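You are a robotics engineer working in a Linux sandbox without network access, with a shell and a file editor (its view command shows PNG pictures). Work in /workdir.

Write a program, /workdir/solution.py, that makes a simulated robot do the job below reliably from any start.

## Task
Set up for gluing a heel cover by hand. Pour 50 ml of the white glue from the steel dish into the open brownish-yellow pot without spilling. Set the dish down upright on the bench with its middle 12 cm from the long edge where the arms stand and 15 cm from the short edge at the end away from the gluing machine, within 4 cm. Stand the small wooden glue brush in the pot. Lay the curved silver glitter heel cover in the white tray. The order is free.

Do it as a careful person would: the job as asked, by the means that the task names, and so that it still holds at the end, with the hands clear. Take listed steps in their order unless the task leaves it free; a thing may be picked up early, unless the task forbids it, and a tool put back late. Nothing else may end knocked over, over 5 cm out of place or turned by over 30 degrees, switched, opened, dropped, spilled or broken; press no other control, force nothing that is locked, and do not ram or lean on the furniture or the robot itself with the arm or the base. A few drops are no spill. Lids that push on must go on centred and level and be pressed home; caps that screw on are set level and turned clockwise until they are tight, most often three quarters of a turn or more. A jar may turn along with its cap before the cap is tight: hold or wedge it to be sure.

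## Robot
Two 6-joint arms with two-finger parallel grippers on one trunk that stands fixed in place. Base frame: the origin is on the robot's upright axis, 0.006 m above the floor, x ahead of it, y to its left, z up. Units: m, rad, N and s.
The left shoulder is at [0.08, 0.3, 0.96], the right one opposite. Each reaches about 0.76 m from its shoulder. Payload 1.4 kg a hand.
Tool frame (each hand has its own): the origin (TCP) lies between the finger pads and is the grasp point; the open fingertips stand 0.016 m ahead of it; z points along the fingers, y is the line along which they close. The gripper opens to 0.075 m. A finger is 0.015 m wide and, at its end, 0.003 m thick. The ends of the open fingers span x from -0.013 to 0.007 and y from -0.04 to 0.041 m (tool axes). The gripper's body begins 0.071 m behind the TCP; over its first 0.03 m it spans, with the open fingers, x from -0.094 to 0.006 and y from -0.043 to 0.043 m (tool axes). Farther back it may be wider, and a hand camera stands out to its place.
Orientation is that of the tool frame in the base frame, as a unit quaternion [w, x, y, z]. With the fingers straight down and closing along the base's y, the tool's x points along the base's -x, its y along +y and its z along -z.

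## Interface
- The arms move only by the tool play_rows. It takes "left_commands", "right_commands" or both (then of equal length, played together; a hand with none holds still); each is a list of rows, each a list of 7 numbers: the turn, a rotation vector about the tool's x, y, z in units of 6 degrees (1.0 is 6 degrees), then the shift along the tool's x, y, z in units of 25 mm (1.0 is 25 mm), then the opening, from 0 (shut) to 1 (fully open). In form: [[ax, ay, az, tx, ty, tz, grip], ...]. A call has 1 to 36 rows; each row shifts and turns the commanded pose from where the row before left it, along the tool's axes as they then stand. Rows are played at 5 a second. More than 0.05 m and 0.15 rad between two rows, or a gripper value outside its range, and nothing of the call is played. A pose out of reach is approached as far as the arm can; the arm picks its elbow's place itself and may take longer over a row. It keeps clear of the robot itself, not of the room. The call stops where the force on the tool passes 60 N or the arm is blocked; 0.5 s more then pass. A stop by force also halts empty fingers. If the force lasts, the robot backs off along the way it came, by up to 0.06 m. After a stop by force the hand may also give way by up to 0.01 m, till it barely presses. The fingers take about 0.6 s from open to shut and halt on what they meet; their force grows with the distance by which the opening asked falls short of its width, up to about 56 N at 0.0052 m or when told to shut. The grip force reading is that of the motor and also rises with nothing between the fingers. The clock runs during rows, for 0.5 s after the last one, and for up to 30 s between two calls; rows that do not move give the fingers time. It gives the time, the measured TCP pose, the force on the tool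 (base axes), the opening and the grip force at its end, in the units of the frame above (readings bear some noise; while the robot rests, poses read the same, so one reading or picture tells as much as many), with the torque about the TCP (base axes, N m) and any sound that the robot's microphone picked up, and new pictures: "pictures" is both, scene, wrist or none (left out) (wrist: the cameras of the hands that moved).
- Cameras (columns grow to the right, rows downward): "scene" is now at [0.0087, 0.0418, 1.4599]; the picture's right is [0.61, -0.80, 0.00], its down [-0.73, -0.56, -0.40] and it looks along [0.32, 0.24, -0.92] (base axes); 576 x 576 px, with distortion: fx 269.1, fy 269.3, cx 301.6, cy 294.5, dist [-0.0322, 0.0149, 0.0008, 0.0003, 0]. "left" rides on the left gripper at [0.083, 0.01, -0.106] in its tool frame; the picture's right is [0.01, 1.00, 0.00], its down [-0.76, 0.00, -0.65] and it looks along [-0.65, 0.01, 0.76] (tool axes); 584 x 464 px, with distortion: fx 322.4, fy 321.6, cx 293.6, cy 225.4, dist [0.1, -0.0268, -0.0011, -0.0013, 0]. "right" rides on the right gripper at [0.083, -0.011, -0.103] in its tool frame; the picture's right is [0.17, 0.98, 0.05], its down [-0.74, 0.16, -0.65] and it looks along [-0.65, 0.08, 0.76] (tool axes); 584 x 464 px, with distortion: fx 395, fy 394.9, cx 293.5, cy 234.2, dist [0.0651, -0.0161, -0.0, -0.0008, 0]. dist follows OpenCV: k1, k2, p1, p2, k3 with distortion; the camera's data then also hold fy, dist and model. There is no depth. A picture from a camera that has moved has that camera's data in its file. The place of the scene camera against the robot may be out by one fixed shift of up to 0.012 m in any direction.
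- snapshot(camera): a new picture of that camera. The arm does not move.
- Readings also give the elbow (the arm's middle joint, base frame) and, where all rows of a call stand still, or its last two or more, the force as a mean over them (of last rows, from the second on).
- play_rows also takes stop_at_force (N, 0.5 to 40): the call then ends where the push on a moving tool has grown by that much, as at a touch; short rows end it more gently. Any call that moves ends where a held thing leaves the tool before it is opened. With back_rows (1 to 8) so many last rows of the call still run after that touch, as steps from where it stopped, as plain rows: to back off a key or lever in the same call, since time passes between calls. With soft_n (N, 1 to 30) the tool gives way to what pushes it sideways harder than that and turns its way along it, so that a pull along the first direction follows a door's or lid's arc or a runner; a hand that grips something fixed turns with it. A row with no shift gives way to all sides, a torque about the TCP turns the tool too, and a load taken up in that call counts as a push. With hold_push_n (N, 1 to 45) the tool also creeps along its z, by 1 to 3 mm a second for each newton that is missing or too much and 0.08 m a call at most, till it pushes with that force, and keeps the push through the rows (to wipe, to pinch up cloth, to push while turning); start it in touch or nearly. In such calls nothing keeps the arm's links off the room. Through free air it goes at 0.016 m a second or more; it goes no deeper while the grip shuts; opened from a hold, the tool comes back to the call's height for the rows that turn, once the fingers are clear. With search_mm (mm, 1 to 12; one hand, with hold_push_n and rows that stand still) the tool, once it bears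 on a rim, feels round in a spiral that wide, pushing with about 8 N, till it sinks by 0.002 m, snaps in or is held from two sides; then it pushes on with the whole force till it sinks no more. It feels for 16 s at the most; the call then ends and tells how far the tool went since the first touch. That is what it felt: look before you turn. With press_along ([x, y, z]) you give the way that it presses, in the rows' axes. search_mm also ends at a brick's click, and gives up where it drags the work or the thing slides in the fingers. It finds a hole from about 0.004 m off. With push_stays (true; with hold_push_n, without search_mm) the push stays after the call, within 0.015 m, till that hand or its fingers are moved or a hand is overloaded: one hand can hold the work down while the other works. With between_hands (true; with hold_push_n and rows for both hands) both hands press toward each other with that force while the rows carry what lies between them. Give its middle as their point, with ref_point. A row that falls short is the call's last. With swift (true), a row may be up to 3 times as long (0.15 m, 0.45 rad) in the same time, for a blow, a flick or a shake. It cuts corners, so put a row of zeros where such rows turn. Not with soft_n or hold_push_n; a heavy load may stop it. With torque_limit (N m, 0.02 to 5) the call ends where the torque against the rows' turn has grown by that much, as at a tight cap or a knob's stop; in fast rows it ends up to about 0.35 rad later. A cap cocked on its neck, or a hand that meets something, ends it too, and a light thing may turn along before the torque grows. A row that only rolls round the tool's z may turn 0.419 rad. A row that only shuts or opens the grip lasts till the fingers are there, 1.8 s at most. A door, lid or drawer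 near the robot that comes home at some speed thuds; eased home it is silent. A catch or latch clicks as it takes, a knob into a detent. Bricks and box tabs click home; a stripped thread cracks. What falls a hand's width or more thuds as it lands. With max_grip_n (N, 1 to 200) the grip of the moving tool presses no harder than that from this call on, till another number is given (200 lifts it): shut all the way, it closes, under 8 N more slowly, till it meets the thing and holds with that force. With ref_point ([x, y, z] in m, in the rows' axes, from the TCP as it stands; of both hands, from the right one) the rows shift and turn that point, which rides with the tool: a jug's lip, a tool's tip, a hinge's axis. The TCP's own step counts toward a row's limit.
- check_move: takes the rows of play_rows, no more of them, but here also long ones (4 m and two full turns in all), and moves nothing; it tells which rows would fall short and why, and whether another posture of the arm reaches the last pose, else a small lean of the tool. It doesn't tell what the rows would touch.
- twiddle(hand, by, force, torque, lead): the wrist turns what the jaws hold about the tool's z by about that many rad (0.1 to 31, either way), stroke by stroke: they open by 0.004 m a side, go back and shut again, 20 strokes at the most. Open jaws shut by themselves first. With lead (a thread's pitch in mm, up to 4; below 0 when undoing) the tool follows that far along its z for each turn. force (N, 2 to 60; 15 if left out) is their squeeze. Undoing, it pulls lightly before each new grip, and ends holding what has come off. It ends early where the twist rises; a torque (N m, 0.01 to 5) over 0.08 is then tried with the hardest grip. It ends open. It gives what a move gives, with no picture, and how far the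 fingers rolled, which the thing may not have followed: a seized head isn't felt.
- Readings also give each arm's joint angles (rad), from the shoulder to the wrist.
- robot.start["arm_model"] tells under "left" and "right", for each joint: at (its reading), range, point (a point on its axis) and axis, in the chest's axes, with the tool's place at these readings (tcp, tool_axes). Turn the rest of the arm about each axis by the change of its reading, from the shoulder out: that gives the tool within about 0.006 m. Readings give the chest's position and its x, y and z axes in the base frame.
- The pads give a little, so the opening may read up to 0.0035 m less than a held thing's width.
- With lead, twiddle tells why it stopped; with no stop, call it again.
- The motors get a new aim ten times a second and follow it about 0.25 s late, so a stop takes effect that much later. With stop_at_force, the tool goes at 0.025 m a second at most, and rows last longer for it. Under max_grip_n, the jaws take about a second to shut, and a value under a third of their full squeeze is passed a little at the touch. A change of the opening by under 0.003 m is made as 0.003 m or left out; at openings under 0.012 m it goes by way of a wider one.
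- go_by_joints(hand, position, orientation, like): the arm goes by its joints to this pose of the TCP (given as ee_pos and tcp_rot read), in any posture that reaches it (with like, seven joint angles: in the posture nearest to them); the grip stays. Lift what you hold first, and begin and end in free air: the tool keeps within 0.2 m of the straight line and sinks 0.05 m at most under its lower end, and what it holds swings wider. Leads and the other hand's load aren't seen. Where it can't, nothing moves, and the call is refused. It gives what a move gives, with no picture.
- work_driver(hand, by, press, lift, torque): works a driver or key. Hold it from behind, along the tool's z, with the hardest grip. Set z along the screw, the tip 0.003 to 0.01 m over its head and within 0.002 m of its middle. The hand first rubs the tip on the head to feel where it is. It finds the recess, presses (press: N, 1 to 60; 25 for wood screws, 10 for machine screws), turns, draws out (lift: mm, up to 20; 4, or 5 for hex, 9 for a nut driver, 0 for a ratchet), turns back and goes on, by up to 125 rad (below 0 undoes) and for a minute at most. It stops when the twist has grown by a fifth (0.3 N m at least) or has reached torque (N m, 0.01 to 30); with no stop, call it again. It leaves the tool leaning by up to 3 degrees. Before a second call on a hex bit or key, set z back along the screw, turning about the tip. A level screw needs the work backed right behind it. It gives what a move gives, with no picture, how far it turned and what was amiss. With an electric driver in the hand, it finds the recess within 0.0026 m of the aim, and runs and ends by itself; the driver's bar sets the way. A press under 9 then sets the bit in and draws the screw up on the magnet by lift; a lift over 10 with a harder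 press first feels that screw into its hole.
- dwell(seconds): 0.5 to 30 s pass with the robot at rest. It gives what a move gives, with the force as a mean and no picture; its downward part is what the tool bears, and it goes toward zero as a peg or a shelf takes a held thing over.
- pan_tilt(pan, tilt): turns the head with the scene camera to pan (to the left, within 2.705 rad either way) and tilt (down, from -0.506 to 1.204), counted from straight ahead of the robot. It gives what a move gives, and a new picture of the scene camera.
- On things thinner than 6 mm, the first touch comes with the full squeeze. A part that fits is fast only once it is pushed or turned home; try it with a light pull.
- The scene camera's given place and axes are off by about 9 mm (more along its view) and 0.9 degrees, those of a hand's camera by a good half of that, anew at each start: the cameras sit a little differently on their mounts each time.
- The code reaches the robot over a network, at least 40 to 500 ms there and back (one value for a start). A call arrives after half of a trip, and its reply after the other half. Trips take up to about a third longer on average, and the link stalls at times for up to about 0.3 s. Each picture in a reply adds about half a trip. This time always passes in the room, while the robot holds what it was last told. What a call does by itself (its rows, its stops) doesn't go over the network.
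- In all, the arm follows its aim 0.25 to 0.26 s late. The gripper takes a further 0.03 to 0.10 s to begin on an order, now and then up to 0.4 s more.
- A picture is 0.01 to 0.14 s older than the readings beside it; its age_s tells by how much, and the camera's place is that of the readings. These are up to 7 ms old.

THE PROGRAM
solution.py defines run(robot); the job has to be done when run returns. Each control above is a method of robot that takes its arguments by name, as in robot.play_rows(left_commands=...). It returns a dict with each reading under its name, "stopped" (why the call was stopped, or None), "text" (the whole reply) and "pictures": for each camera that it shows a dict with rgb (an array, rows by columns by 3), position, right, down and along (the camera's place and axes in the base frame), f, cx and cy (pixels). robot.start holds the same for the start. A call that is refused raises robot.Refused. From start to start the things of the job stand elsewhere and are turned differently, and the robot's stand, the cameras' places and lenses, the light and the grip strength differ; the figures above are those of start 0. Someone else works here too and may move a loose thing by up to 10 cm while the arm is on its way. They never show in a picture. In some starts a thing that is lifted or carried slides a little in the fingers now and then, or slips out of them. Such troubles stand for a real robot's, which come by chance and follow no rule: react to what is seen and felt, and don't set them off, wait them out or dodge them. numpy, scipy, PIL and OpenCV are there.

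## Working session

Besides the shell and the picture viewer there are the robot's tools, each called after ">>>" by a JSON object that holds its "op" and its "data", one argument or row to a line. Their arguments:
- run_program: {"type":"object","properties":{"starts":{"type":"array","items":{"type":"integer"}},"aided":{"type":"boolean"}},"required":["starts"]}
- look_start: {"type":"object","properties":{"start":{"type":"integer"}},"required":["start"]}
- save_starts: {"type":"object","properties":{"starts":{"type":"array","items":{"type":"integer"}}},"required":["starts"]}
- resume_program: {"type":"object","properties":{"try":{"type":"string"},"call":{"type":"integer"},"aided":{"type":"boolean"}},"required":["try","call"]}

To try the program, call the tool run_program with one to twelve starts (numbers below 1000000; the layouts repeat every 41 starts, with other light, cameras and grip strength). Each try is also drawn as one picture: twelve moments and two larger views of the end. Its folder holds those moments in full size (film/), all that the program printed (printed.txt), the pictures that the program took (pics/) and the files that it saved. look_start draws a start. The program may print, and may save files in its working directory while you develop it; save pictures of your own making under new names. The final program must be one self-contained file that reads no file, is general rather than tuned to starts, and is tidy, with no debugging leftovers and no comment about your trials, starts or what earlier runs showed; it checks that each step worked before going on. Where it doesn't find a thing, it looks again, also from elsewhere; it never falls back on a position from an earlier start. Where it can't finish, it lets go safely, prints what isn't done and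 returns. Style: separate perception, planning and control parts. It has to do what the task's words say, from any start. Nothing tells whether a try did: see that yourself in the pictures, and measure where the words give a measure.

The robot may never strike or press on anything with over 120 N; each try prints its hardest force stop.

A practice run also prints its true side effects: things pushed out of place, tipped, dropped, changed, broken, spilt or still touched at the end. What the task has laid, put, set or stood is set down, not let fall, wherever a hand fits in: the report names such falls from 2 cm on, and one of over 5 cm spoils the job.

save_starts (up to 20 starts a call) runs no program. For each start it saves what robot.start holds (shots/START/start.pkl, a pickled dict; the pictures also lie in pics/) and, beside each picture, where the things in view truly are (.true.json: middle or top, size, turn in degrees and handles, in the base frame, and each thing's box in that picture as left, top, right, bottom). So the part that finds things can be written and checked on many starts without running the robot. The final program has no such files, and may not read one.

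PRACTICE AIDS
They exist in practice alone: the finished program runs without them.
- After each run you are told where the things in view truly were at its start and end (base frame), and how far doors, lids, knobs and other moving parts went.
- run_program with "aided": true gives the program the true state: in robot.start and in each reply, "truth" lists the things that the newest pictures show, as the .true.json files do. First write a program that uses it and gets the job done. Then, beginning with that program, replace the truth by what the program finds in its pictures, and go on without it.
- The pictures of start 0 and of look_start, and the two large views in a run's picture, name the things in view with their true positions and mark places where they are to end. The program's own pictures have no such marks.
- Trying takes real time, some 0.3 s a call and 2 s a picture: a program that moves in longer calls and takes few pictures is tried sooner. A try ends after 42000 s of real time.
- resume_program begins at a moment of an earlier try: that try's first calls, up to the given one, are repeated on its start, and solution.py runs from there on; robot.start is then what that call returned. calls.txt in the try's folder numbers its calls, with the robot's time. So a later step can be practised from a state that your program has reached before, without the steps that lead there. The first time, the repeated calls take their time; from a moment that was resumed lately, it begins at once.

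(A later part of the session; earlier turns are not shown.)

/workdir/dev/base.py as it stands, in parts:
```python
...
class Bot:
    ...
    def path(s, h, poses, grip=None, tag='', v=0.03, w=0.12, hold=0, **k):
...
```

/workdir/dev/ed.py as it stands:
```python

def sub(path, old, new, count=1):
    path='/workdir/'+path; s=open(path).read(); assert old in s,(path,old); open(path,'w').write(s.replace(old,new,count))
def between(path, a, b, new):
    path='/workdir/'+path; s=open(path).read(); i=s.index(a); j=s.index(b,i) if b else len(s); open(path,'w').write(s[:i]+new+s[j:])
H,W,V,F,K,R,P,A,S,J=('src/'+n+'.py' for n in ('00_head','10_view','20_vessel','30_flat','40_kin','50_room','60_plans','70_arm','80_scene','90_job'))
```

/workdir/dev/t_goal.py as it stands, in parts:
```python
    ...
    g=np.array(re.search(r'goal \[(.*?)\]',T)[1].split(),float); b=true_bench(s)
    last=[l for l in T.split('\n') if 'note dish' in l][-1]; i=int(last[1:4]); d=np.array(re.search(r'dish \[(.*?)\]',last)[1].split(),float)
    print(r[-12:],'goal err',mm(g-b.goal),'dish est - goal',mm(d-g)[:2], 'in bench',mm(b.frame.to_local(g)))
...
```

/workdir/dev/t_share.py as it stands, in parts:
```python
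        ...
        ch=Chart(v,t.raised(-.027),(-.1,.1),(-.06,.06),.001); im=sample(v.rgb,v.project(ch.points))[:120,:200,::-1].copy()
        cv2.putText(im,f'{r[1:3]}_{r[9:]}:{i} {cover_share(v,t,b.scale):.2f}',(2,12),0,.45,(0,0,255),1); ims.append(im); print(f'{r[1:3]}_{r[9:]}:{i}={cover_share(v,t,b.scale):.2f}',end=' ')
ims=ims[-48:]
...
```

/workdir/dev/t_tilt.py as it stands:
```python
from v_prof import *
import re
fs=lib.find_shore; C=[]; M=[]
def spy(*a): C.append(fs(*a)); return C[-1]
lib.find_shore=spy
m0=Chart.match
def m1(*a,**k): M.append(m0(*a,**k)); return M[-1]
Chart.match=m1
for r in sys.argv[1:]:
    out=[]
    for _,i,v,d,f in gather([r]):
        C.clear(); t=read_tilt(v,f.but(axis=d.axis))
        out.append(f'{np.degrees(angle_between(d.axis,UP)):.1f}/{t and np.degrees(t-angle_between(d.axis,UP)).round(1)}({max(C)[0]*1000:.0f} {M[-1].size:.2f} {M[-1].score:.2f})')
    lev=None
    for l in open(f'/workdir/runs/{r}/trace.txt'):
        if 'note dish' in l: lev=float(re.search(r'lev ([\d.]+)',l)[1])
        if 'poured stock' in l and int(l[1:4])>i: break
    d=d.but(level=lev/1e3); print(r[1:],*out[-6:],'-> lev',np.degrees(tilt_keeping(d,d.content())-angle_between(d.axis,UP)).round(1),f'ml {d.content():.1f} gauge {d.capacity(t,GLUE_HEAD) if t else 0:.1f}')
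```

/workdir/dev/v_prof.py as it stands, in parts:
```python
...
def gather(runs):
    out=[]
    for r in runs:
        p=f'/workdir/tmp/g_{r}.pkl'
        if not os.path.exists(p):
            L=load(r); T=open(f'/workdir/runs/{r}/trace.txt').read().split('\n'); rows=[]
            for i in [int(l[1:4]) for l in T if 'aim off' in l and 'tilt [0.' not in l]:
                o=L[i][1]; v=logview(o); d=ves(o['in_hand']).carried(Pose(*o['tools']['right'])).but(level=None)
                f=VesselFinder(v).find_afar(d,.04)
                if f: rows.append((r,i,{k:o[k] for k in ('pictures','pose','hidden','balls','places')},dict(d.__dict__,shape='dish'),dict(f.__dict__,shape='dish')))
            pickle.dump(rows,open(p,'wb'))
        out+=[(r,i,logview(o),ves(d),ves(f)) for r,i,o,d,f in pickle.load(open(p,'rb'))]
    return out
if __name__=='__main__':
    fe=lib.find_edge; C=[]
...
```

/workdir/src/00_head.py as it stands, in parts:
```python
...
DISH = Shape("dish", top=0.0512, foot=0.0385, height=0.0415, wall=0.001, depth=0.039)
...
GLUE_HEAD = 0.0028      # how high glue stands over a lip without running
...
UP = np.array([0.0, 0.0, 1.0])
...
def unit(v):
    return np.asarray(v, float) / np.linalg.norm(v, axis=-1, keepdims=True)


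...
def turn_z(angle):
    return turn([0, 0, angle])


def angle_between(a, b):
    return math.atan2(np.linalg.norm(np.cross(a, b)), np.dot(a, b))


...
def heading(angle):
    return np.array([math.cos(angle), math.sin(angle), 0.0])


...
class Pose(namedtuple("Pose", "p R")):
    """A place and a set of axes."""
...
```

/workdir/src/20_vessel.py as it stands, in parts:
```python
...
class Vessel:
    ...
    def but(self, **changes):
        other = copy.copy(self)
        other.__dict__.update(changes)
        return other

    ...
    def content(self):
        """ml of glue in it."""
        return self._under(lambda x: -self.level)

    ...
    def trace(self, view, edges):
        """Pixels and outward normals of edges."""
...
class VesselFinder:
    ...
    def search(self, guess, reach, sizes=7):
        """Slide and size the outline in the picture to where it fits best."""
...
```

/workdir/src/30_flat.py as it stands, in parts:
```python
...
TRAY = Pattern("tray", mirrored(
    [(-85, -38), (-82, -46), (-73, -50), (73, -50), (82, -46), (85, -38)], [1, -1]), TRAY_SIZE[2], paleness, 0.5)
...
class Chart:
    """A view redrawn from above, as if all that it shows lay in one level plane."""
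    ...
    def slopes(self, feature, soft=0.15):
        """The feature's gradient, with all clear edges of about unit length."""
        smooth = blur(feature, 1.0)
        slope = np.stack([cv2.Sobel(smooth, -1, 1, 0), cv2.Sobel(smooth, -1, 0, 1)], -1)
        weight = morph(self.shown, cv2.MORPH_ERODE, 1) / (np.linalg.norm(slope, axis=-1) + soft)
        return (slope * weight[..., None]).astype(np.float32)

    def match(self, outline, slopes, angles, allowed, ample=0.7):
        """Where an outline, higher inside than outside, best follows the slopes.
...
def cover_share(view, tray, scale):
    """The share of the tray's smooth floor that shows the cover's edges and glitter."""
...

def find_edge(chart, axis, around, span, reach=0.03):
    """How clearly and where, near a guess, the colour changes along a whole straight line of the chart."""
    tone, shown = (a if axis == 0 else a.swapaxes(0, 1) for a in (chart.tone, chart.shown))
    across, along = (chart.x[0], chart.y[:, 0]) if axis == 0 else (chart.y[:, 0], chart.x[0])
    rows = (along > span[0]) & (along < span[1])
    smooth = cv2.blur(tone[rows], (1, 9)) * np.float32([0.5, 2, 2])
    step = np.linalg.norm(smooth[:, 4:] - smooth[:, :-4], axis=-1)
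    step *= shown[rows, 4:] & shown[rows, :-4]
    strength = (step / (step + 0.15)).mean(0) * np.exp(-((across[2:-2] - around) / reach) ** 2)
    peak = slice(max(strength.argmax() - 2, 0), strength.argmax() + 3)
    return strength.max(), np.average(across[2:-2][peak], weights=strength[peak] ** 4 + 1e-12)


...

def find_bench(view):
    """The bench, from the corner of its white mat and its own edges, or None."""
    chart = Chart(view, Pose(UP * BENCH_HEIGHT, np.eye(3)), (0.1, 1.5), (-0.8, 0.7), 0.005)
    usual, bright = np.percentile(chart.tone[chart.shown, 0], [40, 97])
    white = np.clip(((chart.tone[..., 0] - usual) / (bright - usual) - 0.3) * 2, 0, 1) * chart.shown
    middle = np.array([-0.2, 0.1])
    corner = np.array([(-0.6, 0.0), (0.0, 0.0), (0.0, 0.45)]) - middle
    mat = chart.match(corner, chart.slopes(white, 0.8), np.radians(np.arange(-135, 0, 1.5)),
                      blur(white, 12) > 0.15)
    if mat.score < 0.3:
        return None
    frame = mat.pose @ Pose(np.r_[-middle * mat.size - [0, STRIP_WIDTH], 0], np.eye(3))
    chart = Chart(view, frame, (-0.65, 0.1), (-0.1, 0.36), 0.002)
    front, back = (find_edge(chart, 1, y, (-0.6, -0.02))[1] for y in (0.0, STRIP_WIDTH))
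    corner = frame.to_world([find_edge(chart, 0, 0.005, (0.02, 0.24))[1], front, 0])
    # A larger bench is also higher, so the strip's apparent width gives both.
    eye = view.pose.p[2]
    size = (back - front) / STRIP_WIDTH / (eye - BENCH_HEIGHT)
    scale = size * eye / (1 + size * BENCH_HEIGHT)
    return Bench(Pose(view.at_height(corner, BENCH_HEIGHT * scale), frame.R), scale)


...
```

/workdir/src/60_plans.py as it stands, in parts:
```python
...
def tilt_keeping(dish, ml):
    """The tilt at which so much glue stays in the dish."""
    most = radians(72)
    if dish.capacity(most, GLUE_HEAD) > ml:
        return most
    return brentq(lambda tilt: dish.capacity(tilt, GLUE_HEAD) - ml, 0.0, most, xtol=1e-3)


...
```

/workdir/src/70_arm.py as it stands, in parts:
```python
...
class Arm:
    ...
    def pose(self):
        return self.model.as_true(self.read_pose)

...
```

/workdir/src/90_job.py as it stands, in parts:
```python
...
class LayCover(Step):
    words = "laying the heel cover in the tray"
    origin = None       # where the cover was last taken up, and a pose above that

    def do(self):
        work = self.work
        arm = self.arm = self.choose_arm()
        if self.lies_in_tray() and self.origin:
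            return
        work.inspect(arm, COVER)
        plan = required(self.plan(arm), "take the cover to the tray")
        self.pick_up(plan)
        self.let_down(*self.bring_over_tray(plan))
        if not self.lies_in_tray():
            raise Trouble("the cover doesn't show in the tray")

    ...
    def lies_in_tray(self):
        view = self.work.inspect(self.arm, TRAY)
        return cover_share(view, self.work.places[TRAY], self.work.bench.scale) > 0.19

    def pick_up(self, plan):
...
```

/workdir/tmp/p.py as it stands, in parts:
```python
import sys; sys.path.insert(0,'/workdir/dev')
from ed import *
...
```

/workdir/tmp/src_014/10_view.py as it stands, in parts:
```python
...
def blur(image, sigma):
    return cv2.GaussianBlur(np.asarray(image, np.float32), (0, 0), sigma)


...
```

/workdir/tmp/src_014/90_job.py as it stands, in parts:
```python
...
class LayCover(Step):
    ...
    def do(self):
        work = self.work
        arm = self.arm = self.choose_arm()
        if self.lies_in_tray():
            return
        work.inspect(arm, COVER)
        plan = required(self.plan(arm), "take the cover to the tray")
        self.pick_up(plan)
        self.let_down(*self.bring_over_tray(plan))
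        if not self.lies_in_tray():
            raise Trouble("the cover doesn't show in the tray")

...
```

View /workdir/tmp/a.png

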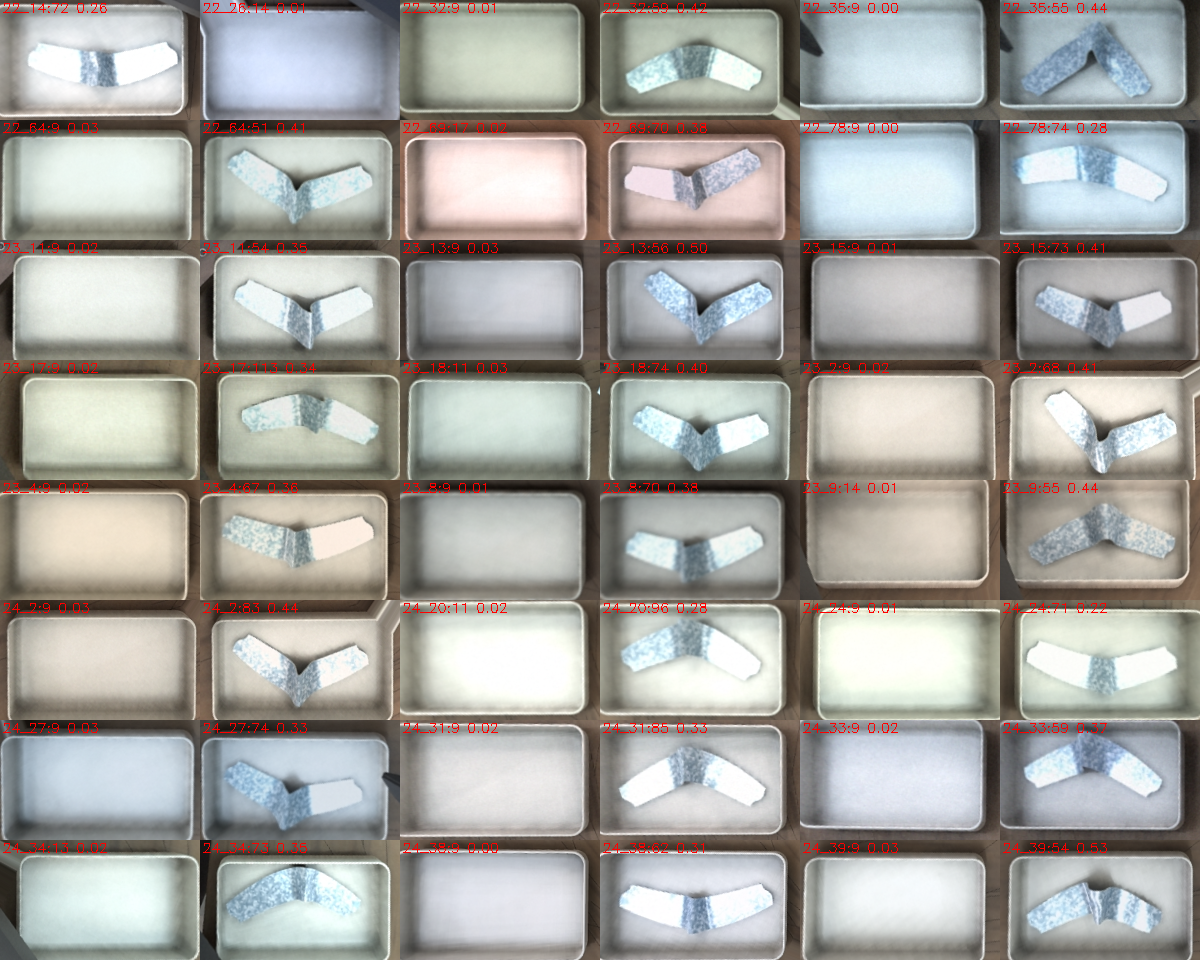

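```bash
cd /workdir/dev && cat > /tmp/e.py <<'EOF'
import sys; sys.path.insert(0,'/workdir/dev')
from ed import *
sub(J,'''    origin = None       # where the cover was last taken up, and a pose above that
''','''    origin = None       # where the cover was last taken up, and a pose above that
    empty_share = 0.0   # how much of the tray looked like the cover before that was first taken up
''')
sub(J,'''        if self.lies_in_tray() and self.origin:
''','''        if self.lies_in_tray():
''')
sub(J,'''        return cover_share(view, self.work.places[TRAY], self.work.bench.scale) > 0.19
''','''        share = cover_share(view, self.work.places[TRAY], self.work.bench.scale)
        if self.origin is None:
            self.empty_share = share
        return share > self.empty_share + 0.08
''')
EOF
python /tmp/e.py; grep -h "cover share" ../runs/02[234]*/trace.txt | awk '{print $NF}' | sort -n | tr '\n' ' '; echo; grep -n "cover share" trace.py; export OMP_NUM_THREADS=1; time python t_tilt.py $(ls ../runs | grep -E '^02[0234]')
```

```text
0.0 0.0 0.0 0.01 0.01 0.01 0.01 0.01 0.01 0.02 0.02 0.02 0.02 0.02 0.02 0.02 0.02 0.02 0.02 0.02 0.02 0.03 0.03 0.03 0.03 0.03 0.03 0.03 0.14 0.16 0.22 0.26 0.28 0.28 0.31 0.33 0.33 0.34 0.35 0.35 0.36 0.37 0.38 0.38 0.4 0.41 0.41 0.41 0.41 0.42 0.44 0.44 0.44 0.5 0.53 
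60:hook(None, 'cover_share', lambda o, *a: say('cover share', round(o, 2)))
20_start21 18.6/None(4 0.93 0.54) 31.3/0.7(27 1.03 0.61) 35.4/0.8(42 1.00 0.66) 38.3/1.0(38 0.98 0.71) 39.8/1.2(32 0.98 0.72) 41.2/2.0(29 0.98 0.74) -> lev 1.1 ml 41.1 gauge 38.9
20_start22 19.3/None(4 1.03 0.67) 32.4/None(20 1.01 0.42) 37.4/None(7 0.98 0.38) 41.3/None(7 1.00 0.39) 43.4/None(11 1.00 0.36) 44.9/None(12 0.99 0.38) -> lev -0.1 ml 35.5 gauge 0.0
20_start23 22.2/None(5 1.03 0.50) 36.8/-1.0(17 1.00 0.61) 42.9/None(11 0.99 0.66) 47.4/-1.7(20 0.99 0.64) 50.5/-1.4(17 0.98 0.64) 52.3/-1.0(17 0.99 0.64) -> lev 0.6 ml 23.2 gauge 25.8
20_start28 20.4/38.7(15 1.03 0.65) 33.9/-0.6(33 0.98 0.58) 39.8/-0.3(30 0.98 0.69) 44.0/-1.9(39 1.00 0.56) 48.0/-3.5(35 1.00 0.52) 51.0/None(35 1.00 0.40) -> lev -1.3 ml 24.2 gauge 0.0
20_start30 20.8/None(4 0.95 0.55) 34.7/-0.3(26 1.01 0.66) 39.8/0.6(28 1.00 0.62) 43.1/-0.8(27 1.02 0.67) 45.9/-6.6(28 0.99 0.68) 49.1/0.6(30 1.00 0.68) -> lev 0.9 ml 26.3 gauge 26.9
20_start36 21.1/None(8 1.01 0.52) 34.4/0.5(19 1.01 0.58) 39.7/0.1(21 0.99 0.62) 43.8/1.3(19 0.99 0.65) 45.3/-0.1(23 0.99 0.66) 46.9/0.1(18 0.99 0.66) -> lev 0.2 ml 32.5 gauge 32.5
20_start37 22.3/None(6 1.02 0.61) 37.5/1.2(14 1.00 0.56) 42.3/0.8(20 0.99 0.61) 47.0/-0.2(13 1.00 0.56) 49.6/None(10 0.99 0.49) 52.2/None(8 1.00 0.41) -> lev -0.4 ml 24.7 gauge 0.0
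20_start5 20.9/None(2 1.09 0.54) 35.0/0.6(56 0.97 0.62) 40.1/0.9(49 0.97 0.65) 44.2/0.8(27 0.97 0.62) 46.7/-0.2(38 0.98 0.62) 49.6/0.5(40 0.98 0.56) -> lev 0.0 ml 24.9 gauge 24.2
22_start1 18.5/None(1 1.03 0.63) 32.2/None(1 1.02 0.48) 38.1/None(1 0.97 0.60) 41.8/None(1 0.97 0.58) 44.0/None(1 0.97 0.58) 45.6/None(5 0.99 0.58) -> lev 1.5 ml 29.0 gauge 0.0
22_start14 22.7/None(7 1.03 0.65) 36.8/None(6 0.99 0.55) 42.1/None(7 0.99 0.55) 46.7/None(6 1.00 0.54) 49.1/None(7 0.99 0.54) 50.6/None(9 1.00 0.50) -> lev 0.3 ml 25.8 gauge 0.0
22_start26 21.3/None(3 1.05 0.61) 35.4/1.2(20 0.98 0.56) 39.4/-0.4(24 0.98 0.58) 44.1/0.9(24 0.97 0.53) 45.6/1.5(28 0.96 0.50) 46.5/-0.6(35 1.03 0.48) -> lev 2.5 ml 29.7 gauge 36.1
22_start32 18.4/None(6 1.04 0.43) 31.4/-0.5(13 1.05 0.53) 37.0/-0.3(18 0.99 0.56) 40.5/-1.5(17 0.99 0.58) 43.4/-2.2(22 0.98 0.57) 45.7/-2.5(22 1.00 0.56) -> lev -1.7 ml 35.2 gauge 37.0
22_start35 20.5/None(1 1.03 0.59) 34.8/None(8 0.99 0.57) 39.9/None(7 0.97 0.61) 44.0/None(6 0.98 0.60) 46.8/None(8 0.99 0.56) 48.4/None(30 1.00 0.43) -> lev 1.6 ml 25.4 gauge 0.0
22_start64 18.6/None(5 1.05 0.66) 32.2/0.1(13 1.00 0.56) 36.7/None(11 0.97 0.60) 41.8/None(12 0.98 0.60) 43.8/-3.2(15 0.97 0.58) 45.9/-1.2(14 0.97 0.59) -> lev 0.1 ml 34.7 gauge 37.7
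22_start69 18.6/None(4 1.04 0.67) 31.4/None(3 0.99 0.33) 36.0/None(4 0.99 0.36) 39.7/None(4 0.99 0.35) 41.4/None(9 0.96 0.34) 42.7/None(7 0.95 0.36) -> lev 1.8 ml 35.4 gauge 0.0
22_start78 19.9/None(4 1.06 0.66) 34.2/-1.7(13 1.01 0.56) 39.9/None(8 0.98 0.56) 44.8/None(8 0.98 0.55) 47.4/None(10 0.98 0.55) 49.5/None(9 0.99 0.49) -> lev -1.8 ml 32.1 gauge 0.0
23_start11 19.4/None(6 1.03 0.66) 32.9/None(11 1.02 0.53) 37.6/None(7 0.98 0.57) 41.3/-0.4(49 0.98 0.59) 43.2/-3.6(24 0.96 0.59) 45.4/0.6(16 0.97 0.57) -> lev -0.4 ml 36.7 gauge 34.5
23_start13 20.1/None(3 1.16 0.60) 35.1/None(6 1.05 0.32) 41.3/None(15 1.05 0.35) 46.0/None(15 0.99 0.36) 48.3/None(14 0.99 0.31) 50.9/None(22 1.01 0.31) -> lev 0.3 ml 21.6 gauge 0.0
23_start15 22.8/None(5 1.05 0.62) 26.3/None(6 0.99 0.53) 26.6/None(10 0.98 0.55) 39.5/0.5(19 0.97 0.66) 42.4/None(4 0.99 0.58) 44.1/None(4 0.97 0.51) -> lev 3.6 ml 29.8 gauge 0.0
23_start17 21.7/10.4(20 1.07 0.54) 36.9/1.2(38 0.98 0.64) 41.5/0.4(22 0.98 0.60) 47.8/-0.8(22 0.98 0.57) 51.6/None(19 1.00 0.44) 53.7/2.8(44 0.98 0.61) -> lev 4.2 ml 13.8 gauge 15.3
23_start18 21.4/None(5 1.04 0.64) 36.0/None(6 1.05 0.51) 42.2/None(8 1.02 0.58) 47.2/None(7 0.97 0.46) 49.9/None(6 1.00 0.46) 51.7/None(5 1.00 0.41) -> lev -0.2 ml 22.2 gauge 0.0
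23_start2 17.8/15.5(13 1.08 0.61) 31.6/None(6 0.99 0.53) 36.7/None(3 0.97 0.57) 40.4/None(10 0.96 0.52) 41.8/None(4 0.98 0.53) 43.0/None(6 0.98 0.51) -> lev 1.8 ml 35.1 gauge 0.0
23_start4 36.9/None(6 1.02 0.48) 31.3/6.8(23 0.99 0.64) 31.5/6.3(26 0.99 0.63) 46.1/None(12 0.99 0.59) 48.1/None(9 1.00 0.54) 50.3/None(18 1.00 0.44) -> lev -0.3 ml 30.1 gauge 0.0
23_start8 17.1/None(2 1.06 0.64) 31.6/None(9 1.02 0.53) 36.9/None(5 0.97 0.58) 39.7/1.9(16 0.98 0.59) 41.0/1.1(14 0.98 0.58) 42.5/None(9 0.98 0.59) -> lev 0.4 ml 36.4 gauge 0.0
23_start9 19.4/None(5 1.04 0.67) 33.4/None(6 1.00 0.54) 38.8/None(4 0.99 0.59) 43.4/None(7 0.99 0.62) 45.5/None(6 0.99 0.61) 47.1/None(7 0.99 0.55) -> lev 1.1 ml 26.7 gauge 0.0
24_start2 17.7/None(6 1.03 0.61) 31.7/None(7 1.00 0.54) 36.8/None(6 0.97 0.59) 39.7/None(9 0.96 0.59) 41.5/None(7 0.96 0.57) 42.9/None(8 0.96 0.57) -> lev 1.9 ml 35.6 gauge 0.0
24_start20 18.5/None(7 1.06 0.61) 32.6/None(7 1.07 0.53) 36.7/None(10 1.08 0.53) 40.2/-2.5(40 1.07 0.53) 42.4/-1.4(49 1.04 0.50) 44.1/-0.3(40 0.99 0.54) -> lev -0.1 ml 39.7 gauge 40.2
24_start24 21.1/None(4 1.04 0.42) 35.3/None(3 1.00 0.49) 41.3/None(5 0.98 0.52) 45.9/None(3 0.99 0.51) 47.8/None(6 1.00 0.47) 49.3/None(5 0.99 0.39) -> lev 1.0 ml 27.3 gauge 0.0
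24_start27 20.4/None(4 1.01 0.64) 34.0/None(7 1.00 0.56) 39.8/None(8 0.98 0.61) 43.7/None(10 0.98 0.62) 45.8/None(7 0.98 0.62) 47.8/None(6 0.98 0.60) -> lev 0.9 ml 28.1 gauge 0.0
24_start31 18.9/None(4 1.03 0.61) 32.8/None(4 0.97 0.52) 37.3/None(11 0.96 0.59) 41.5/2.2(36 0.98 0.52) 41.6/0.5(53 1.04 0.54) 43.3/None(50 0.97 0.45) -> lev 1.2 ml 37.2 gauge 0.0
24_start33 18.3/None(3 1.07 0.68) 32.3/0.6(14 0.99 0.53) 36.8/0.5(13 0.97 0.60) 39.7/None(5 0.98 0.61) 42.2/0.1(14 0.98 0.59) 44.0/-2.3(12 0.98 0.49) -> lev 0.5 ml 35.4 gauge 41.8
24_start34 20.1/None(3 0.99 0.65) 34.1/None(4 1.05 0.39) 40.0/None(5 1.04 0.39) 44.4/-15.8(13 1.00 0.52) 46.4/-17.7(12 1.00 0.52) 48.4/None(11 0.95 0.48) -> lev 2.2 ml 24.9 gauge 0.0
24_start38 39.7/15.6(15 0.99 0.52) 39.7/None(9 0.99 0.53) 27.7/None(6 1.01 0.51) 28.7/None(8 1.01 0.48) 39.9/None(6 0.99 0.39) 42.7/None(6 0.99 0.38) -> lev 2.6 ml 34.1 gauge 0.0
24_start39 18.1/None(7 1.07 0.64) 32.1/1.1(17 1.01 0.55) 36.7/None(6 0.98 0.57) 40.2/None(11 0.97 0.56) 42.6/-0.7(15 0.99 0.54) 44.4/-0.2(18 0.97 0.55) -> lev 2.4 ml 28.3 gauge 33.2
real	0m9.664s
user	0m7.212s
sys	0m2.421s
```

```bash
cd /workdir/dev && cat > v_floor.py <<'EOF'
from v_prof import *
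import re
def floor_of(view,dish):
    down = unit(np.cross(np.cross(UP, dish.axis), dish.axis))
    floor = Pose(dish.p - dish.axis * DISH.depth * dish.scale, np.c_[down, np.cross(dish.axis, down), dish.axis])
    chart = Chart(view, floor, (-0.055, 0.055), (-0.055, 0.055), 0.0008)
    bare = np.array([heading(a)[:2] for a in np.radians(np.arange(90, 271, 10))]) * DISH.foot * dish.scale
    found = chart.match(bare, chart.slopes(chart.tone[..., 0], 0.5), [0], np.hypot(chart.x, chart.y) < 0.012)
    return floor,found
def lev_err(r,i,d):
    lev=None
    for l in open(f'/workdir/runs/{r}/trace.txt'):
        if 'note dish' in l: lev=float(re.search(r'lev ([\d.]+)',l)[1])
        if 'poured stock' in l and int(l[1:4])>i: break
    d=d.but(level=lev/1e3); return tilt_keeping(d,d.content())-angle_between(d.axis,UP)
if __name__=='__main__':
    ims=[]; k=int(sys.argv[1])
    for r in sys.argv[2:]:
        _,i,v,d,f=gather([r])[k]
        floor,found=floor_of(v,f.but(axis=d.axis))
        c=.0006; ch=Chart(v,Pose(found.pose.p,floor.R),(-.05,.05),(-.05,.05),c)
        t=ch.tone[...,0]; m=np.hypot(ch.x,ch.y)<.04; lo,hi=np.percentile(t[m],[2,99.5]); im=np.clip((t-lo)/(hi-lo)*255,0,255).astype(np.uint8); im=cv2.cvtColor(im,cv2.COLOR_GRAY2BGR)[:166,:166]
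        tl=angle_between(d.axis,UP)+lev_err(r,i,d)*(k==-1); at=(DISH.top-DISH.wall-.7*GLUE_HEAD-DISH.depth/np.tan(tl))*d.scale*found.size
        x=int((at+.05)/c); cv2.line(im,(x,0),(x,25),(0,255,0)); cv2.line(im,(x,140),(x,165),(0,255,0))
        cv2.putText(im,f'{r[1:3]}_{r[9:]}',(2,12),0,.4,(0,0,255),1); ims.append(im)
    while len(ims)%7: ims.append(ims[0]*0)
    cv2.imwrite('/workdir/tmp/a.png',np.vstack([np.hstack(ims[k:k+7]) for k in range(0,len(ims),7)]))
EOF
export OMP_NUM_THREADS=1; python v_floor.py -1 $(ls ../runs | grep -E '^02[0234]')
```

```text
(no output)
```

View /workdir/tmp/a.png

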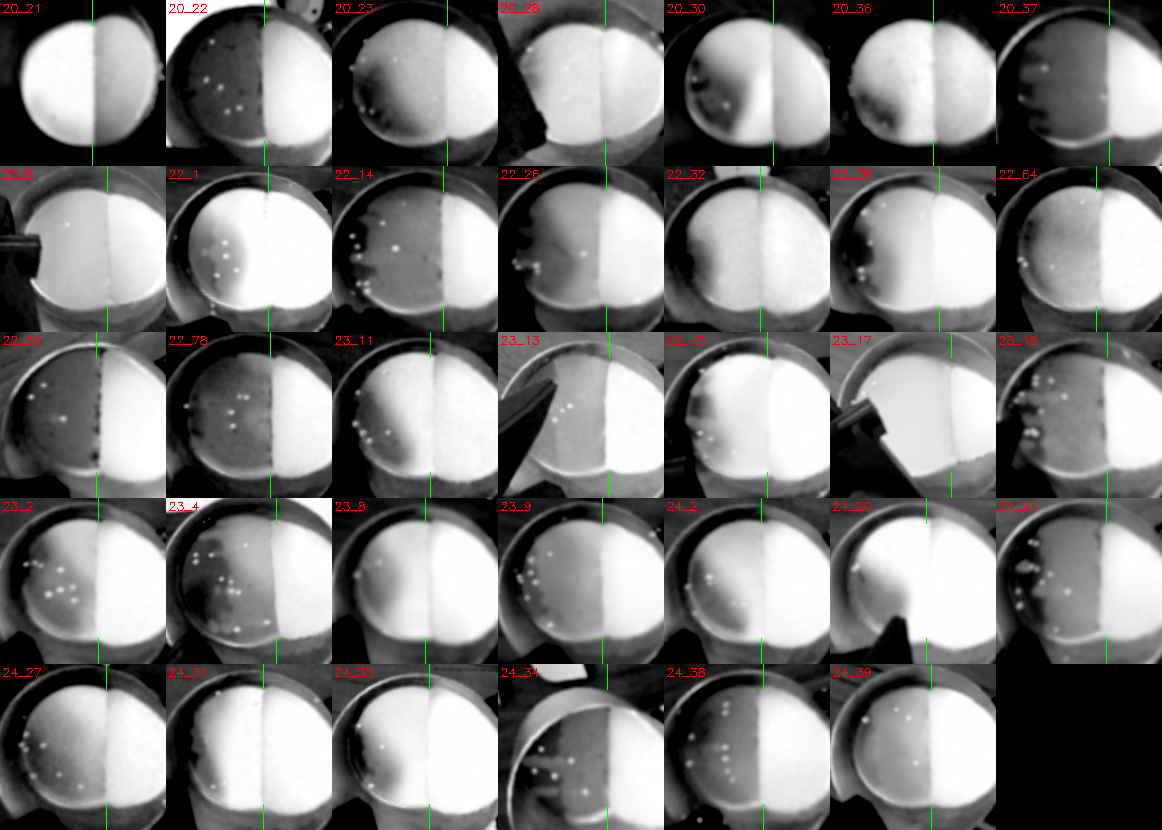

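```bash
cd /workdir/dev && cat > t_shore2.py <<'EOF'
from v_floor import *
def shore(view,floor):
    chart = Chart(view, floor, (-0.03, 0.034), (-0.018, 0.018), 0.0005)
    light = cv2.blur(chart.tone[..., 0], (1, 9))
    fine = blur(light, 1.0) - blur(light, 3.0)
    line, step = np.median(-fine, axis=0), np.median(np.gradient(fine, axis=1), axis=0)
    sharp = np.hypot(np.maximum(line, 0), K * step)[10:-10]
    peak = slice(max(sharp.argmax() - 4, 0), sharp.argmax() + 5)
    far=abs(np.arange(len(sharp))-sharp.argmax())>12
    return sharp.max(), np.average(chart.x[0, 10:-10][peak], weights=sharp[peak] ** 4 + 1e-18), sharp[far].max()
K=float(os.environ.get('K',3))
E=[]
for r in sys.argv[1:]:
    out=[]
    for _,i,v,d,f in gather([r]):
        floor,found=floor_of(v,f.but(axis=d.axis))
        clear,at,sec=max(shore(v,Pose(found.pose.p,floor.R@turn_z(s))) for s in np.arange(-4,5)*.05)
        t=math.atan2(DISH.depth, DISH.top - DISH.wall - 0.7 * GLUE_HEAD - at / found.size / d.scale); e=np.degrees(t-angle_between(d.axis,UP))
        out.append(f'{np.degrees(angle_between(d.axis,UP)):.0f}:{e:5.1f}({clear*1000:3.0f}/{sec*1000:2.0f} {found.score*100:.0f})')
    le=np.degrees(lev_err(r,i,d)); E.append(e-le)
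    print(f'{r[1:3]}_{r[9:]:3}',*out[-6:],f'lev {le:.1f} d {e-le:.1f}')
print(np.median(E),np.std(E),np.sort(E).round(1))
EOF
export OMP_NUM_THREADS=1; python t_shore2.py $(ls ../runs | grep -E '^02[0234]')
```

```text
20_21  19: 47.0(  8/ 2 54) 31:  1.2( 15/ 2 61) 35:  1.0( 30/ 1 66) 38:  1.2( 51/ 2 71) 40:  1.0( 53/ 2 72) 41:  2.2( 55/ 2 74) lev 1.1 d 1.1
20_22  19: 22.0(  2/ 2 67) 32: -1.3(137/12 42) 37: -1.4( 88/ 5 38) 41: -1.6(108/10 39) 43: -2.0( 40/ 6 36) 45: -1.3( 97/ 5 38) lev -0.1 d -1.2
20_23  22: 38.8( 14/ 4 50) 37: -0.9( 26/ 7 61) 43: -1.5(  5/ 4 66) 47: -1.8( 18/ 9 64) 51: -1.5( 12/ 6 64) 52: -1.2( 15/ 5 64) lev 0.6 d -1.8
20_28  20: 42.6(  3/ 2 65) 34: -1.2( 13/ 5 58) 40: -0.3( 33/ 3 69) 44: -2.2( 56/ 2 56) 48: -3.5( 42/ 2 52) 51: -4.2( 27/ 3 40) lev -1.3 d -2.8
20_30  21:  6.9(  4/ 2 55) 35: -1.1( 11/ 4 66) 40:  0.5( 26/ 7 62) 43: -1.0( 49/ 9 67) 46:  0.3( 58/ 9 68) 49:  0.2( 38/ 5 68) lev 0.9 d -0.7
20_36  21: 40.9(  5/ 2 52) 34: -0.2(  8/ 4 58) 40:  0.4( 10/ 3 62) 44:  0.2( 36/ 4 65) 45:  0.1( 31/ 4 66) 47:  0.4( 19/ 4 66) lev 0.2 d 0.2
20_37  22:  6.4( 19/ 3 61) 37:  0.2( 20/ 3 56) 42:  0.7(  9/ 2 61) 47: -1.1( 14/ 2 56) 50: -1.3( 26/ 3 49) 52: -2.1( 31/ 2 41) lev -0.4 d -1.7
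20_5   21: 39.8( 10/ 3 54) 35:  0.7( 54/ 3 62) 40:  0.9( 26/ 3 65) 44:  1.0( 19/ 3 62) 47: -0.2( 29/ 4 62) 50:-21.4( 76/ 8 56) lev 0.0 d -21.4
22_1   19: 44.2(  1/ 0 63) 32:  0.1(  6/ 1 48) 38: -6.6(  9/ 3 60) 42:-12.6(  9/ 1 58) 44:-10.4(  8/ 7 58) 46:-16.7( 11/10 58) lev 1.5 d -18.2
22_14  23:  5.9(  7/ 2 65) 37: -0.3( 57/ 5 55) 42:  0.1( 25/ 5 55) 47: -0.9( 62/ 5 54) 49: -1.5( 40/ 4 54) 51: -0.9( 44/ 6 50) lev 0.3 d -1.2
22_26  21:  7.5(  3/ 1 61) 35:  0.6( 12/ 3 56) 39:  0.5( 19/ 5 58) 44:  1.0( 13/ 5 53) 46:  1.4( 19/ 4 50) 47: -1.4( 28/ 3 48) lev 2.5 d -3.9
22_32  18: 42.2(  4/ 3 43) 31: -1.5( 38/ 2 53) 37: -0.7( 15/ 6 56) 41: -1.6( 10/ 4 58) 43: -5.0( 11/ 6 57) 46: -2.4( 11/ 5 56) lev -1.7 d -0.7
22_35  21: 40.8(  1/ 0 59) 35: -0.0( 10/ 1 57) 40:  0.1(  4/ 2 61) 44:-16.1(  6/ 3 60) 47:  0.7( 10/ 5 56) 48:-20.3( 12/ 4 43) lev 1.6 d -21.9
22_64  19: 14.1(  3/ 2 66) 32:  0.7( 16/ 2 56) 37:  0.6( 32/ 4 60) 42:  0.0( 29/ 3 60) 44:  0.8( 27/ 2 58) 46:  1.2( 26/ 4 59) lev 0.1 d 1.1
22_69  19: 15.5(  2/ 2 67) 31: -0.2( 67/13 33) 36:  0.2( 54/ 6 36) 40:  0.0( 41/ 9 35) 41:  2.3( 68/ 7 34) 43:  2.9(107/ 5 36) lev 1.8 d 1.1
22_78  20: 38.7(  2/ 2 66) 34: -2.0( 20/ 3 56) 40: -1.5( 50/ 5 56) 45: -1.7( 37/ 9 55) 47: -1.4( 75/12 55) 49: -1.7( 91/13 49) lev -1.8 d 0.1
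23_11  19: 17.1(  4/ 2 66) 33: -0.7( 34/ 6 53) 38: -0.5( 14/ 4 57) 41: -0.4( 30/ 4 59) 43:  1.3( 37/ 6 59) 45:  1.0( 11/ 6 57) lev -0.4 d 1.3
23_13  20: 26.6(  3/ 2 60) 35: -0.2( 31/ 5 32) 41:-13.1( 58/24 35) 46:-16.8( 52/20 36) 48: -2.0( 86/26 31) 51: -2.1( 85/16 31) lev 0.3 d -2.4
23_15  23:  5.7( 14/ 0 62) 26:  7.5( 39/ 5 53) 27:  7.7( 41/13 55) 40:-11.1(  3/ 2 66) 42:  1.5(  7/ 2 58) 44:  3.9(  8/ 4 51) lev 3.6 d 0.3
23_17  22:  6.8( 10/ 1 54) 37:  1.6( 31/ 2 64) 41:  0.7( 21/ 2 60) 48:  0.3( 32/ 2 57) 52: -2.5( 50/ 1 44) 54:-25.6( 51/29 61) lev 4.2 d -29.8
23_18  21:  6.9(  4/ 2 64) 36:  0.8( 12/ 4 51) 42:-13.9( 14/ 8 58) 47: -0.0( 23/ 9 46) 50: -1.3( 37/ 9 46) 52: -2.3( 68/12 41) lev -0.2 d -2.1
23_2   18: 39.9(  2/ 1 61) 32:  1.7( 13/ 5 53) 37:  1.7(  8/ 5 57) 40:  2.2( 13/12 52) 42:  1.5( 18/11 53) 43:  0.6( 28/10 51) lev 1.8 d -1.2
23_4   37: -1.7( 77/ 5 48) 31:  6.8( 35/ 6 64) 31:  6.5( 47/ 6 63) 46: -1.4( 20/ 8 59) 48: -1.1( 25/13 54) 50: -2.0( 54/19 44) lev -0.3 d -1.7
23_8   17: 44.7(  2/ 1 64) 32:  0.5( 12/ 1 53) 37:  0.5(  6/ 3 58) 40:  1.7( 13/ 5 59) 41:  1.7( 10/ 5 58) 43:  2.0( 15/ 4 59) lev 0.4 d 1.7
23_9   19: 42.3(  2/ 1 67) 33:  0.1( 33/ 3 54) 39: -0.1( 25/ 5 59) 43:-14.9( 15/ 9 62) 45: -0.2( 26/ 3 61) 47:  0.1( 35/10 55) lev 1.1 d -0.9
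24_2   18: 27.0(  1/ 1 61) 32:  1.4( 23/ 2 54) 37:  2.0( 12/ 2 59) 40:-11.7(  7/ 4 59) 42:-12.0(  7/ 2 57) 43:  2.4( 10/ 6 57) lev 1.9 d 0.6
24_20  18: 41.9(  1/ 1 61) 33: -1.1( 43/ 2 53) 37: -2.0( 11/ 3 53) 40: -1.9(  4/ 4 53) 42: -0.9( 23/ 3 50) 44: -7.0(  4/ 2 54) lev -0.1 d -6.9
24_24  21:  7.7(  3/ 2 42) 35: -0.4( 49/ 4 49) 41: -0.6( 34/ 4 52) 46: -1.0( 31/ 7 51) 48: -2.5( 21/10 47) 49: -2.4( 34/18 39) lev 1.0 d -3.3
24_27  20: 26.2(  4/ 2 64) 34:  0.4( 34/ 8 56) 40:  0.9( 15/10 61) 44:  0.0( 19/ 7 62) 46:  0.6( 21/ 5 62) 48:  0.5( 19/ 5 60) lev 0.9 d -0.5
24_31  19: 18.4(  2/ 1 61) 33:  1.7( 15/ 2 52) 37: -9.3(  3/ 1 59) 41:-13.5( 10/ 8 52) 42:  0.5( 19/ 3 54) 43:  0.6( 27/ 4 45) lev 1.2 d -0.6
24_33  18: 20.6(  2/ 2 68) 32:  0.0( 72/ 4 53) 37:  0.5( 20/ 2 60) 40: -9.9(  3/ 2 61) 42:  0.2( 23/ 7 59) 44: -0.3( 10/ 3 49) lev 0.5 d -0.7
24_34  20: 43.0(  6/ 2 65) 34:  0.9( 66/ 7 39) 40:  1.2( 41/ 8 39) 44:  1.7( 74/12 52) 46:  1.6( 73/13 52) 48:  2.6( 41/18 48) lev 2.2 d 0.4
24_38  40: -0.5( 17/ 2 52) 40: -0.2( 16/ 5 53) 28:  7.7( 46/ 5 51) 29:  7.0( 36/ 6 48) 40:  0.0( 52/ 4 39) 43: -0.1( 45/ 8 38) lev 2.6 d -2.7
24_39  18: 11.2(  1/ 1 64) 32:  1.4(  8/ 1 55) 37:  1.4( 14/ 2 57) 40:  2.1(  9/ 5 56) 43:  1.2( 17/ 4 54) 44:  1.2( 25/ 6 55) lev 2.4 d -1.2
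-1.1933321849907992 7.3686465708461855 [-29.8 -21.9 -21.4 -18.2  -6.9  -3.9  -3.3  -2.8  -2.7  -2.4  -2.1  -1.8  -1.7  -1.7  -1.2  -1.2  -1.2  -1.2  -0.9  -0.7  -0.7  -0.7  -0.6  -0.5   0.1   0.2   0.3   0.4
   0.6   1.1   1.1   1.1   1.3   1.7]
```

```bash
cd /workdir/dev && cat > /tmp/e.py <<'EOF'
import sys; sys.path.insert(0,'/workdir/dev')
from ed import *
sub(F,'''def find_edge(chart''','''def peak(strength, places, width):
    """The height of a curve's highest peak, and its place."""
    near = slice(max(strength.argmax() - width, 0), strength.argmax() + width + 1)
    return strength.max(), np.average(places[near], weights=strength[near] ** 4 + 1e-18)


def find_edge(chart''')
between(F,'''    peak = slice(max(strength.argmax() - 2, 0)''','def find_bench','''    return peak(strength, across[2:-2], 2)


def find_shore(view, floor, beyond):
    """How clearly and where, beyond some x on a dish's floor, a sharp step or a dark line marks the glue's edge."""
    chart = Chart(view, floor, (beyond - 0.005, 0.034), (-0.018, 0.018), 0.0005)
    light = cv2.blur(chart.tone[..., 0], (1, 9))
    fine = blur(light, 1.0) - blur(light, 3.0)
    line, step = np.median(-fine, axis=0), np.median(np.gradient(fine, axis=1), axis=0)
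    return peak(np.hypot(np.maximum(line, 0), 4 * step)[10:-10], chart.x[0, 10:-10], 4)


def read_tilt(view, dish):
    """The tilt of a pouring dish, from where the glue's shore crosses its floor, or None."""
    brink = DISH.top - DISH.wall - 0.7 * GLUE_HEAD
    least = angle_between(dish.axis, UP) - radians(3.5)     # it can sag in the fingers, but hardly rise
    beyond = np.clip(brink - DISH.depth / math.tan(least), -0.027, 0.02)
    down = unit(np.cross(np.cross(UP, dish.axis), dish.axis))
    floor = Pose(dish.p - dish.axis * DISH.depth * dish.scale, np.c_[down, np.cross(dish.axis, down), dish.axis])
    chart = Chart(view, floor, (-0.055, 0.055), (-0.055, 0.055), 0.0008)
    bare = np.array([heading(a)[:2] for a in np.radians(np.arange(90, 271, 10))]) * DISH.foot * dish.scale
    found = chart.match(bare, chart.slopes(chart.tone[..., 0], 0.5), [0], np.hypot(chart.x, chart.y) < 0.012)
    size = found.size * dish.scale
    clear, at = max(find_shore(view, Pose(found.pose.p, floor.R @ turn_z(skew)), beyond * size)
                    for skew in np.arange(-4, 5) * 0.05)
    return math.atan2(DISH.depth, brink - at / size) if found.score > 0.3 and clear > 0.009 else None


''')
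EOF
python /tmp/e.py; export OMP_NUM_THREADS=1; sed -i "s/({max(C)\[0\]\*1000:.0f} {M\[-1\].size:.2f} {M\[-1\].score:.2f})/({max(C)[0]*1000:.0f})/" t_tilt.py; python t_tilt.py $(ls ../runs | grep -E '^0(1[89]|2[0234])')
```

```text
18_start16 23.8/3.6(39) 33.4/0.1(60) 38.4/0.3(30) 43.0/-0.0(12) 47.1/None(9) -> lev 0.5 ml 30.2 gauge 0.0
18_start29 -> lev -18.0 ml 88.4 gauge 0.0
18_start44 25.2/36.8(64) 34.6/1.5(59) 39.7/1.8(56) 44.6/3.4(52) 45.5/2.6(72) -> lev 2.7 ml 29.3 gauge 29.4
18_start7 27.4/34.7(69) 39.8/-3.3(98) 46.4/-3.4(20) 48.3/-2.9(74) 53.1/None(5) -> lev -1.9 ml 25.1 gauge 0.0
19_start16 24.1/None(8) 33.3/8.6(17) 37.7/7.5(33) 40.7/7.3(28) 41.4/7.3(30) 43.0/7.4(22) -> lev 8.5 ml 23.6 gauge 25.3
19_start29 24.0/5.1(72) 34.0/6.1(18) 36.2/5.1(19) 39.5/4.8(22) 40.8/3.9(27) 41.9/4.6(42) -> lev 5.0 ml 30.4 gauge 31.0
19_start44 24.3/3.8(48) 33.3/1.9(22) 37.2/2.0(30) 40.3/2.0(16) 42.6/1.8(27) 43.6/1.8(39) -> lev 1.7 ml 35.1 gauge 34.9
19_start7 27.1/8.7(14) 37.1/8.4(12) 42.9/6.8(39) 45.1/6.6(17) 45.1/None(6) 46.3/7.1(22) -> lev 8.0 ml 20.7 gauge 22.0
20_start21 18.6/47.5(13) 31.3/1.0(19) 35.4/0.7(40) 38.3/1.0(67) 39.8/0.8(68) 41.2/1.9(74) -> lev 1.1 ml 41.1 gauge 39.2
20_start22 19.3/None(4) 32.4/-1.2(180) 37.4/-1.4(115) 41.3/-1.6(142) 43.4/-1.9(53) 44.9/-1.2(127) -> lev -0.1 ml 35.5 gauge 37.8
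20_start23 22.2/5.4(29) 36.8/-1.1(34) 42.9/None(7) 47.4/-1.9(24) 50.5/-1.8(15) 52.3/-0.8(20) -> lev 0.6 ml 23.2 gauge 25.4
20_start28 20.4/None(5) 33.9/-1.2(16) 39.8/-0.4(44) 44.0/-2.3(73) 48.0/-3.2(55) 51.0/-2.8(25) -> lev -1.3 ml 24.2 gauge 26.6
20_start30 20.8/6.6(11) 34.7/-1.3(13) 39.8/0.3(33) 43.1/-1.2(67) 45.9/0.2(77) 49.1/0.1(52) -> lev 0.9 ml 26.3 gauge 27.7
20_start36 21.1/6.4(10) 34.4/0.0(10) 39.7/0.3(14) 43.8/-0.1(47) 45.3/-0.0(40) 46.9/0.2(25) -> lev 0.2 ml 32.5 gauge 32.4
20_start37 22.3/6.4(23) 37.5/0.7(24) 42.3/0.9(10) 47.0/-1.0(19) 49.6/-1.1(33) 52.2/-1.9(41) -> lev -0.4 ml 24.7 gauge 27.3
20_start5 20.9/40.4(12) 35.0/0.6(74) 40.1/0.7(34) 44.2/1.0(26) 46.7/-0.1(39) 49.6/0.9(39) -> lev 0.0 ml 24.9 gauge 23.6
22_start1 18.5/None(1) 32.2/None(8) 38.1/None(1) 41.8/None(1) 44.0/None(1) 45.6/None(1) -> lev 1.5 ml 29.0 gauge 0.0
22_start14 22.7/4.9(43) 36.8/-0.2(71) 42.1/0.3(37) 46.7/-0.8(78) 49.1/-1.4(54) 50.6/-0.8(60) -> lev 0.3 ml 25.8 gauge 27.7
22_start26 21.3/None(8) 35.4/0.6(15) 39.4/0.4(25) 44.1/1.1(17) 45.6/1.6(25) 46.5/-1.3(37) -> lev 2.5 ml 29.7 gauge 37.6
22_start32 18.4/None(5) 31.4/-1.4(49) 37.0/-0.1(19) 40.5/-2.0(12) 43.4/-1.5(10) 45.7/-2.4(12) -> lev -1.7 ml 35.2 gauge 36.8
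22_start35 20.5/None(4) 34.8/0.1(13) 39.9/None(5) 44.0/None(6) 46.8/0.4(14) 48.4/-1.6(10) -> lev 1.6 ml 25.4 gauge 31.0
22_start64 18.6/None(4) 32.2/0.7(21) 36.7/0.6(40) 41.8/0.1(38) 43.8/0.8(36) 45.9/1.5(34) -> lev 0.1 ml 34.7 gauge 32.0
22_start69 18.6/None(3) 31.4/-0.2(87) 36.0/0.4(72) 39.7/0.1(54) 41.4/2.4(87) 42.7/3.0(140) -> lev 1.8 ml 35.4 gauge 33.1
22_start78 19.9/None(4) 34.2/-1.9(25) 39.9/-1.4(66) 44.8/-1.3(49) 47.4/-1.4(96) 49.5/-1.7(121) -> lev -1.8 ml 32.1 gauge 31.8
23_start11 19.4/None(5) 32.9/-0.6(44) 37.6/-0.3(19) 41.3/-0.5(40) 43.2/1.3(47) 45.4/0.9(15) -> lev -0.4 ml 36.7 gauge 34.0
23_start13 20.1/None(6) 35.1/-0.2(41) 41.3/None(8) 46.0/-1.5(47) 48.3/-1.8(110) 50.9/-2.0(110) -> lev 0.3 ml 21.6 gauge 25.0
23_start15 22.8/5.5(21) 26.3/7.7(50) 26.6/7.8(55) 39.5/None(3) 42.4/None(9) 44.1/4.0(10) -> lev 3.6 ml 29.8 gauge 29.1
23_start17 21.7/6.0(20) 36.9/1.5(40) 41.5/0.6(25) 47.8/0.4(41) 51.6/-2.3(66) 53.7/3.7(36) -> lev 4.2 ml 13.8 gauge 14.2
23_start18 21.4/6.3(11) 36.0/1.3(14) 42.2/None(6) 47.2/0.2(29) 49.9/-1.0(49) 51.7/-2.0(91) -> lev -0.2 ml 22.2 gauge 24.9
23_start2 17.8/None(3) 31.6/1.8(18) 36.7/1.7(11) 40.4/2.3(17) 41.8/1.5(24) 43.0/0.6(36) -> lev 1.8 ml 35.1 gauge 37.6
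23_start4 36.9/-1.7(103) 31.3/6.9(49) 31.5/6.5(60) 46.1/-1.5(27) 48.1/-1.1(30) 50.3/-1.9(72) -> lev -0.3 ml 30.1 gauge 33.3
23_start8 17.1/None(3) 31.6/0.7(15) 36.9/None(7) 39.7/1.7(16) 41.0/1.5(13) 42.5/2.0(18) -> lev 0.4 ml 36.4 gauge 33.1
23_start9 19.4/None(6) 33.4/0.3(45) 38.8/0.2(33) 43.4/0.1(18) 45.5/-0.0(36) 47.1/0.3(47) -> lev 1.1 ml 26.7 gauge 28.0
24_start2 17.7/None(2) 31.7/1.5(32) 36.8/2.1(15) 39.7/None(7) 41.5/2.5(10) 42.9/2.6(13) -> lev 1.9 ml 35.6 gauge 34.0
24_start20 18.5/None(2) 32.6/-1.0(58) 36.7/-1.9(15) 40.2/None(6) 42.4/-1.0(31) 44.1/None(4) -> lev -0.1 ml 39.7 gauge 0.0
24_start24 21.1/6.3(11) 35.3/-0.3(64) 41.3/-0.4(45) 45.9/-0.8(41) 47.8/-2.2(27) 49.3/-2.1(45) -> lev 1.0 ml 27.3 gauge 33.2
24_start27 20.4/None(5) 34.0/0.4(45) 39.8/1.0(18) 43.7/-0.2(25) 45.8/0.6(26) 47.8/0.6(24) -> lev 0.9 ml 28.1 gauge 28.7
24_start31 18.9/None(3) 32.8/1.6(20) 37.3/None(2) 41.5/None(2) 41.6/0.4(24) 43.3/0.5(36) -> lev 1.2 ml 37.2 gauge 38.7
24_start33 18.3/None(2) 32.3/0.1(91) 36.8/0.6(27) 39.7/None(2) 42.2/0.1(31) 44.0/-0.2(14) -> lev 0.5 ml 35.4 gauge 36.8
24_start34 20.1/43.6(18) 34.1/1.0(90) 40.0/1.2(55) 44.4/1.8(101) 46.4/1.7(93) 48.4/2.8(54) -> lev 2.2 ml 24.9 gauge 24.0
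24_start38 39.7/-0.3(23) 39.7/-0.1(20) 27.7/7.8(61) 28.7/7.2(42) 39.9/0.1(69) 42.7/0.0(59) -> lev 2.6 ml 34.1 gauge 39.7
24_start39 18.1/None(2) 32.1/1.6(10) 36.7/1.6(17) 40.2/2.2(13) 42.6/1.3(24) 44.4/1.3(33) -> lev 2.4 ml 28.3 gauge 30.2
```

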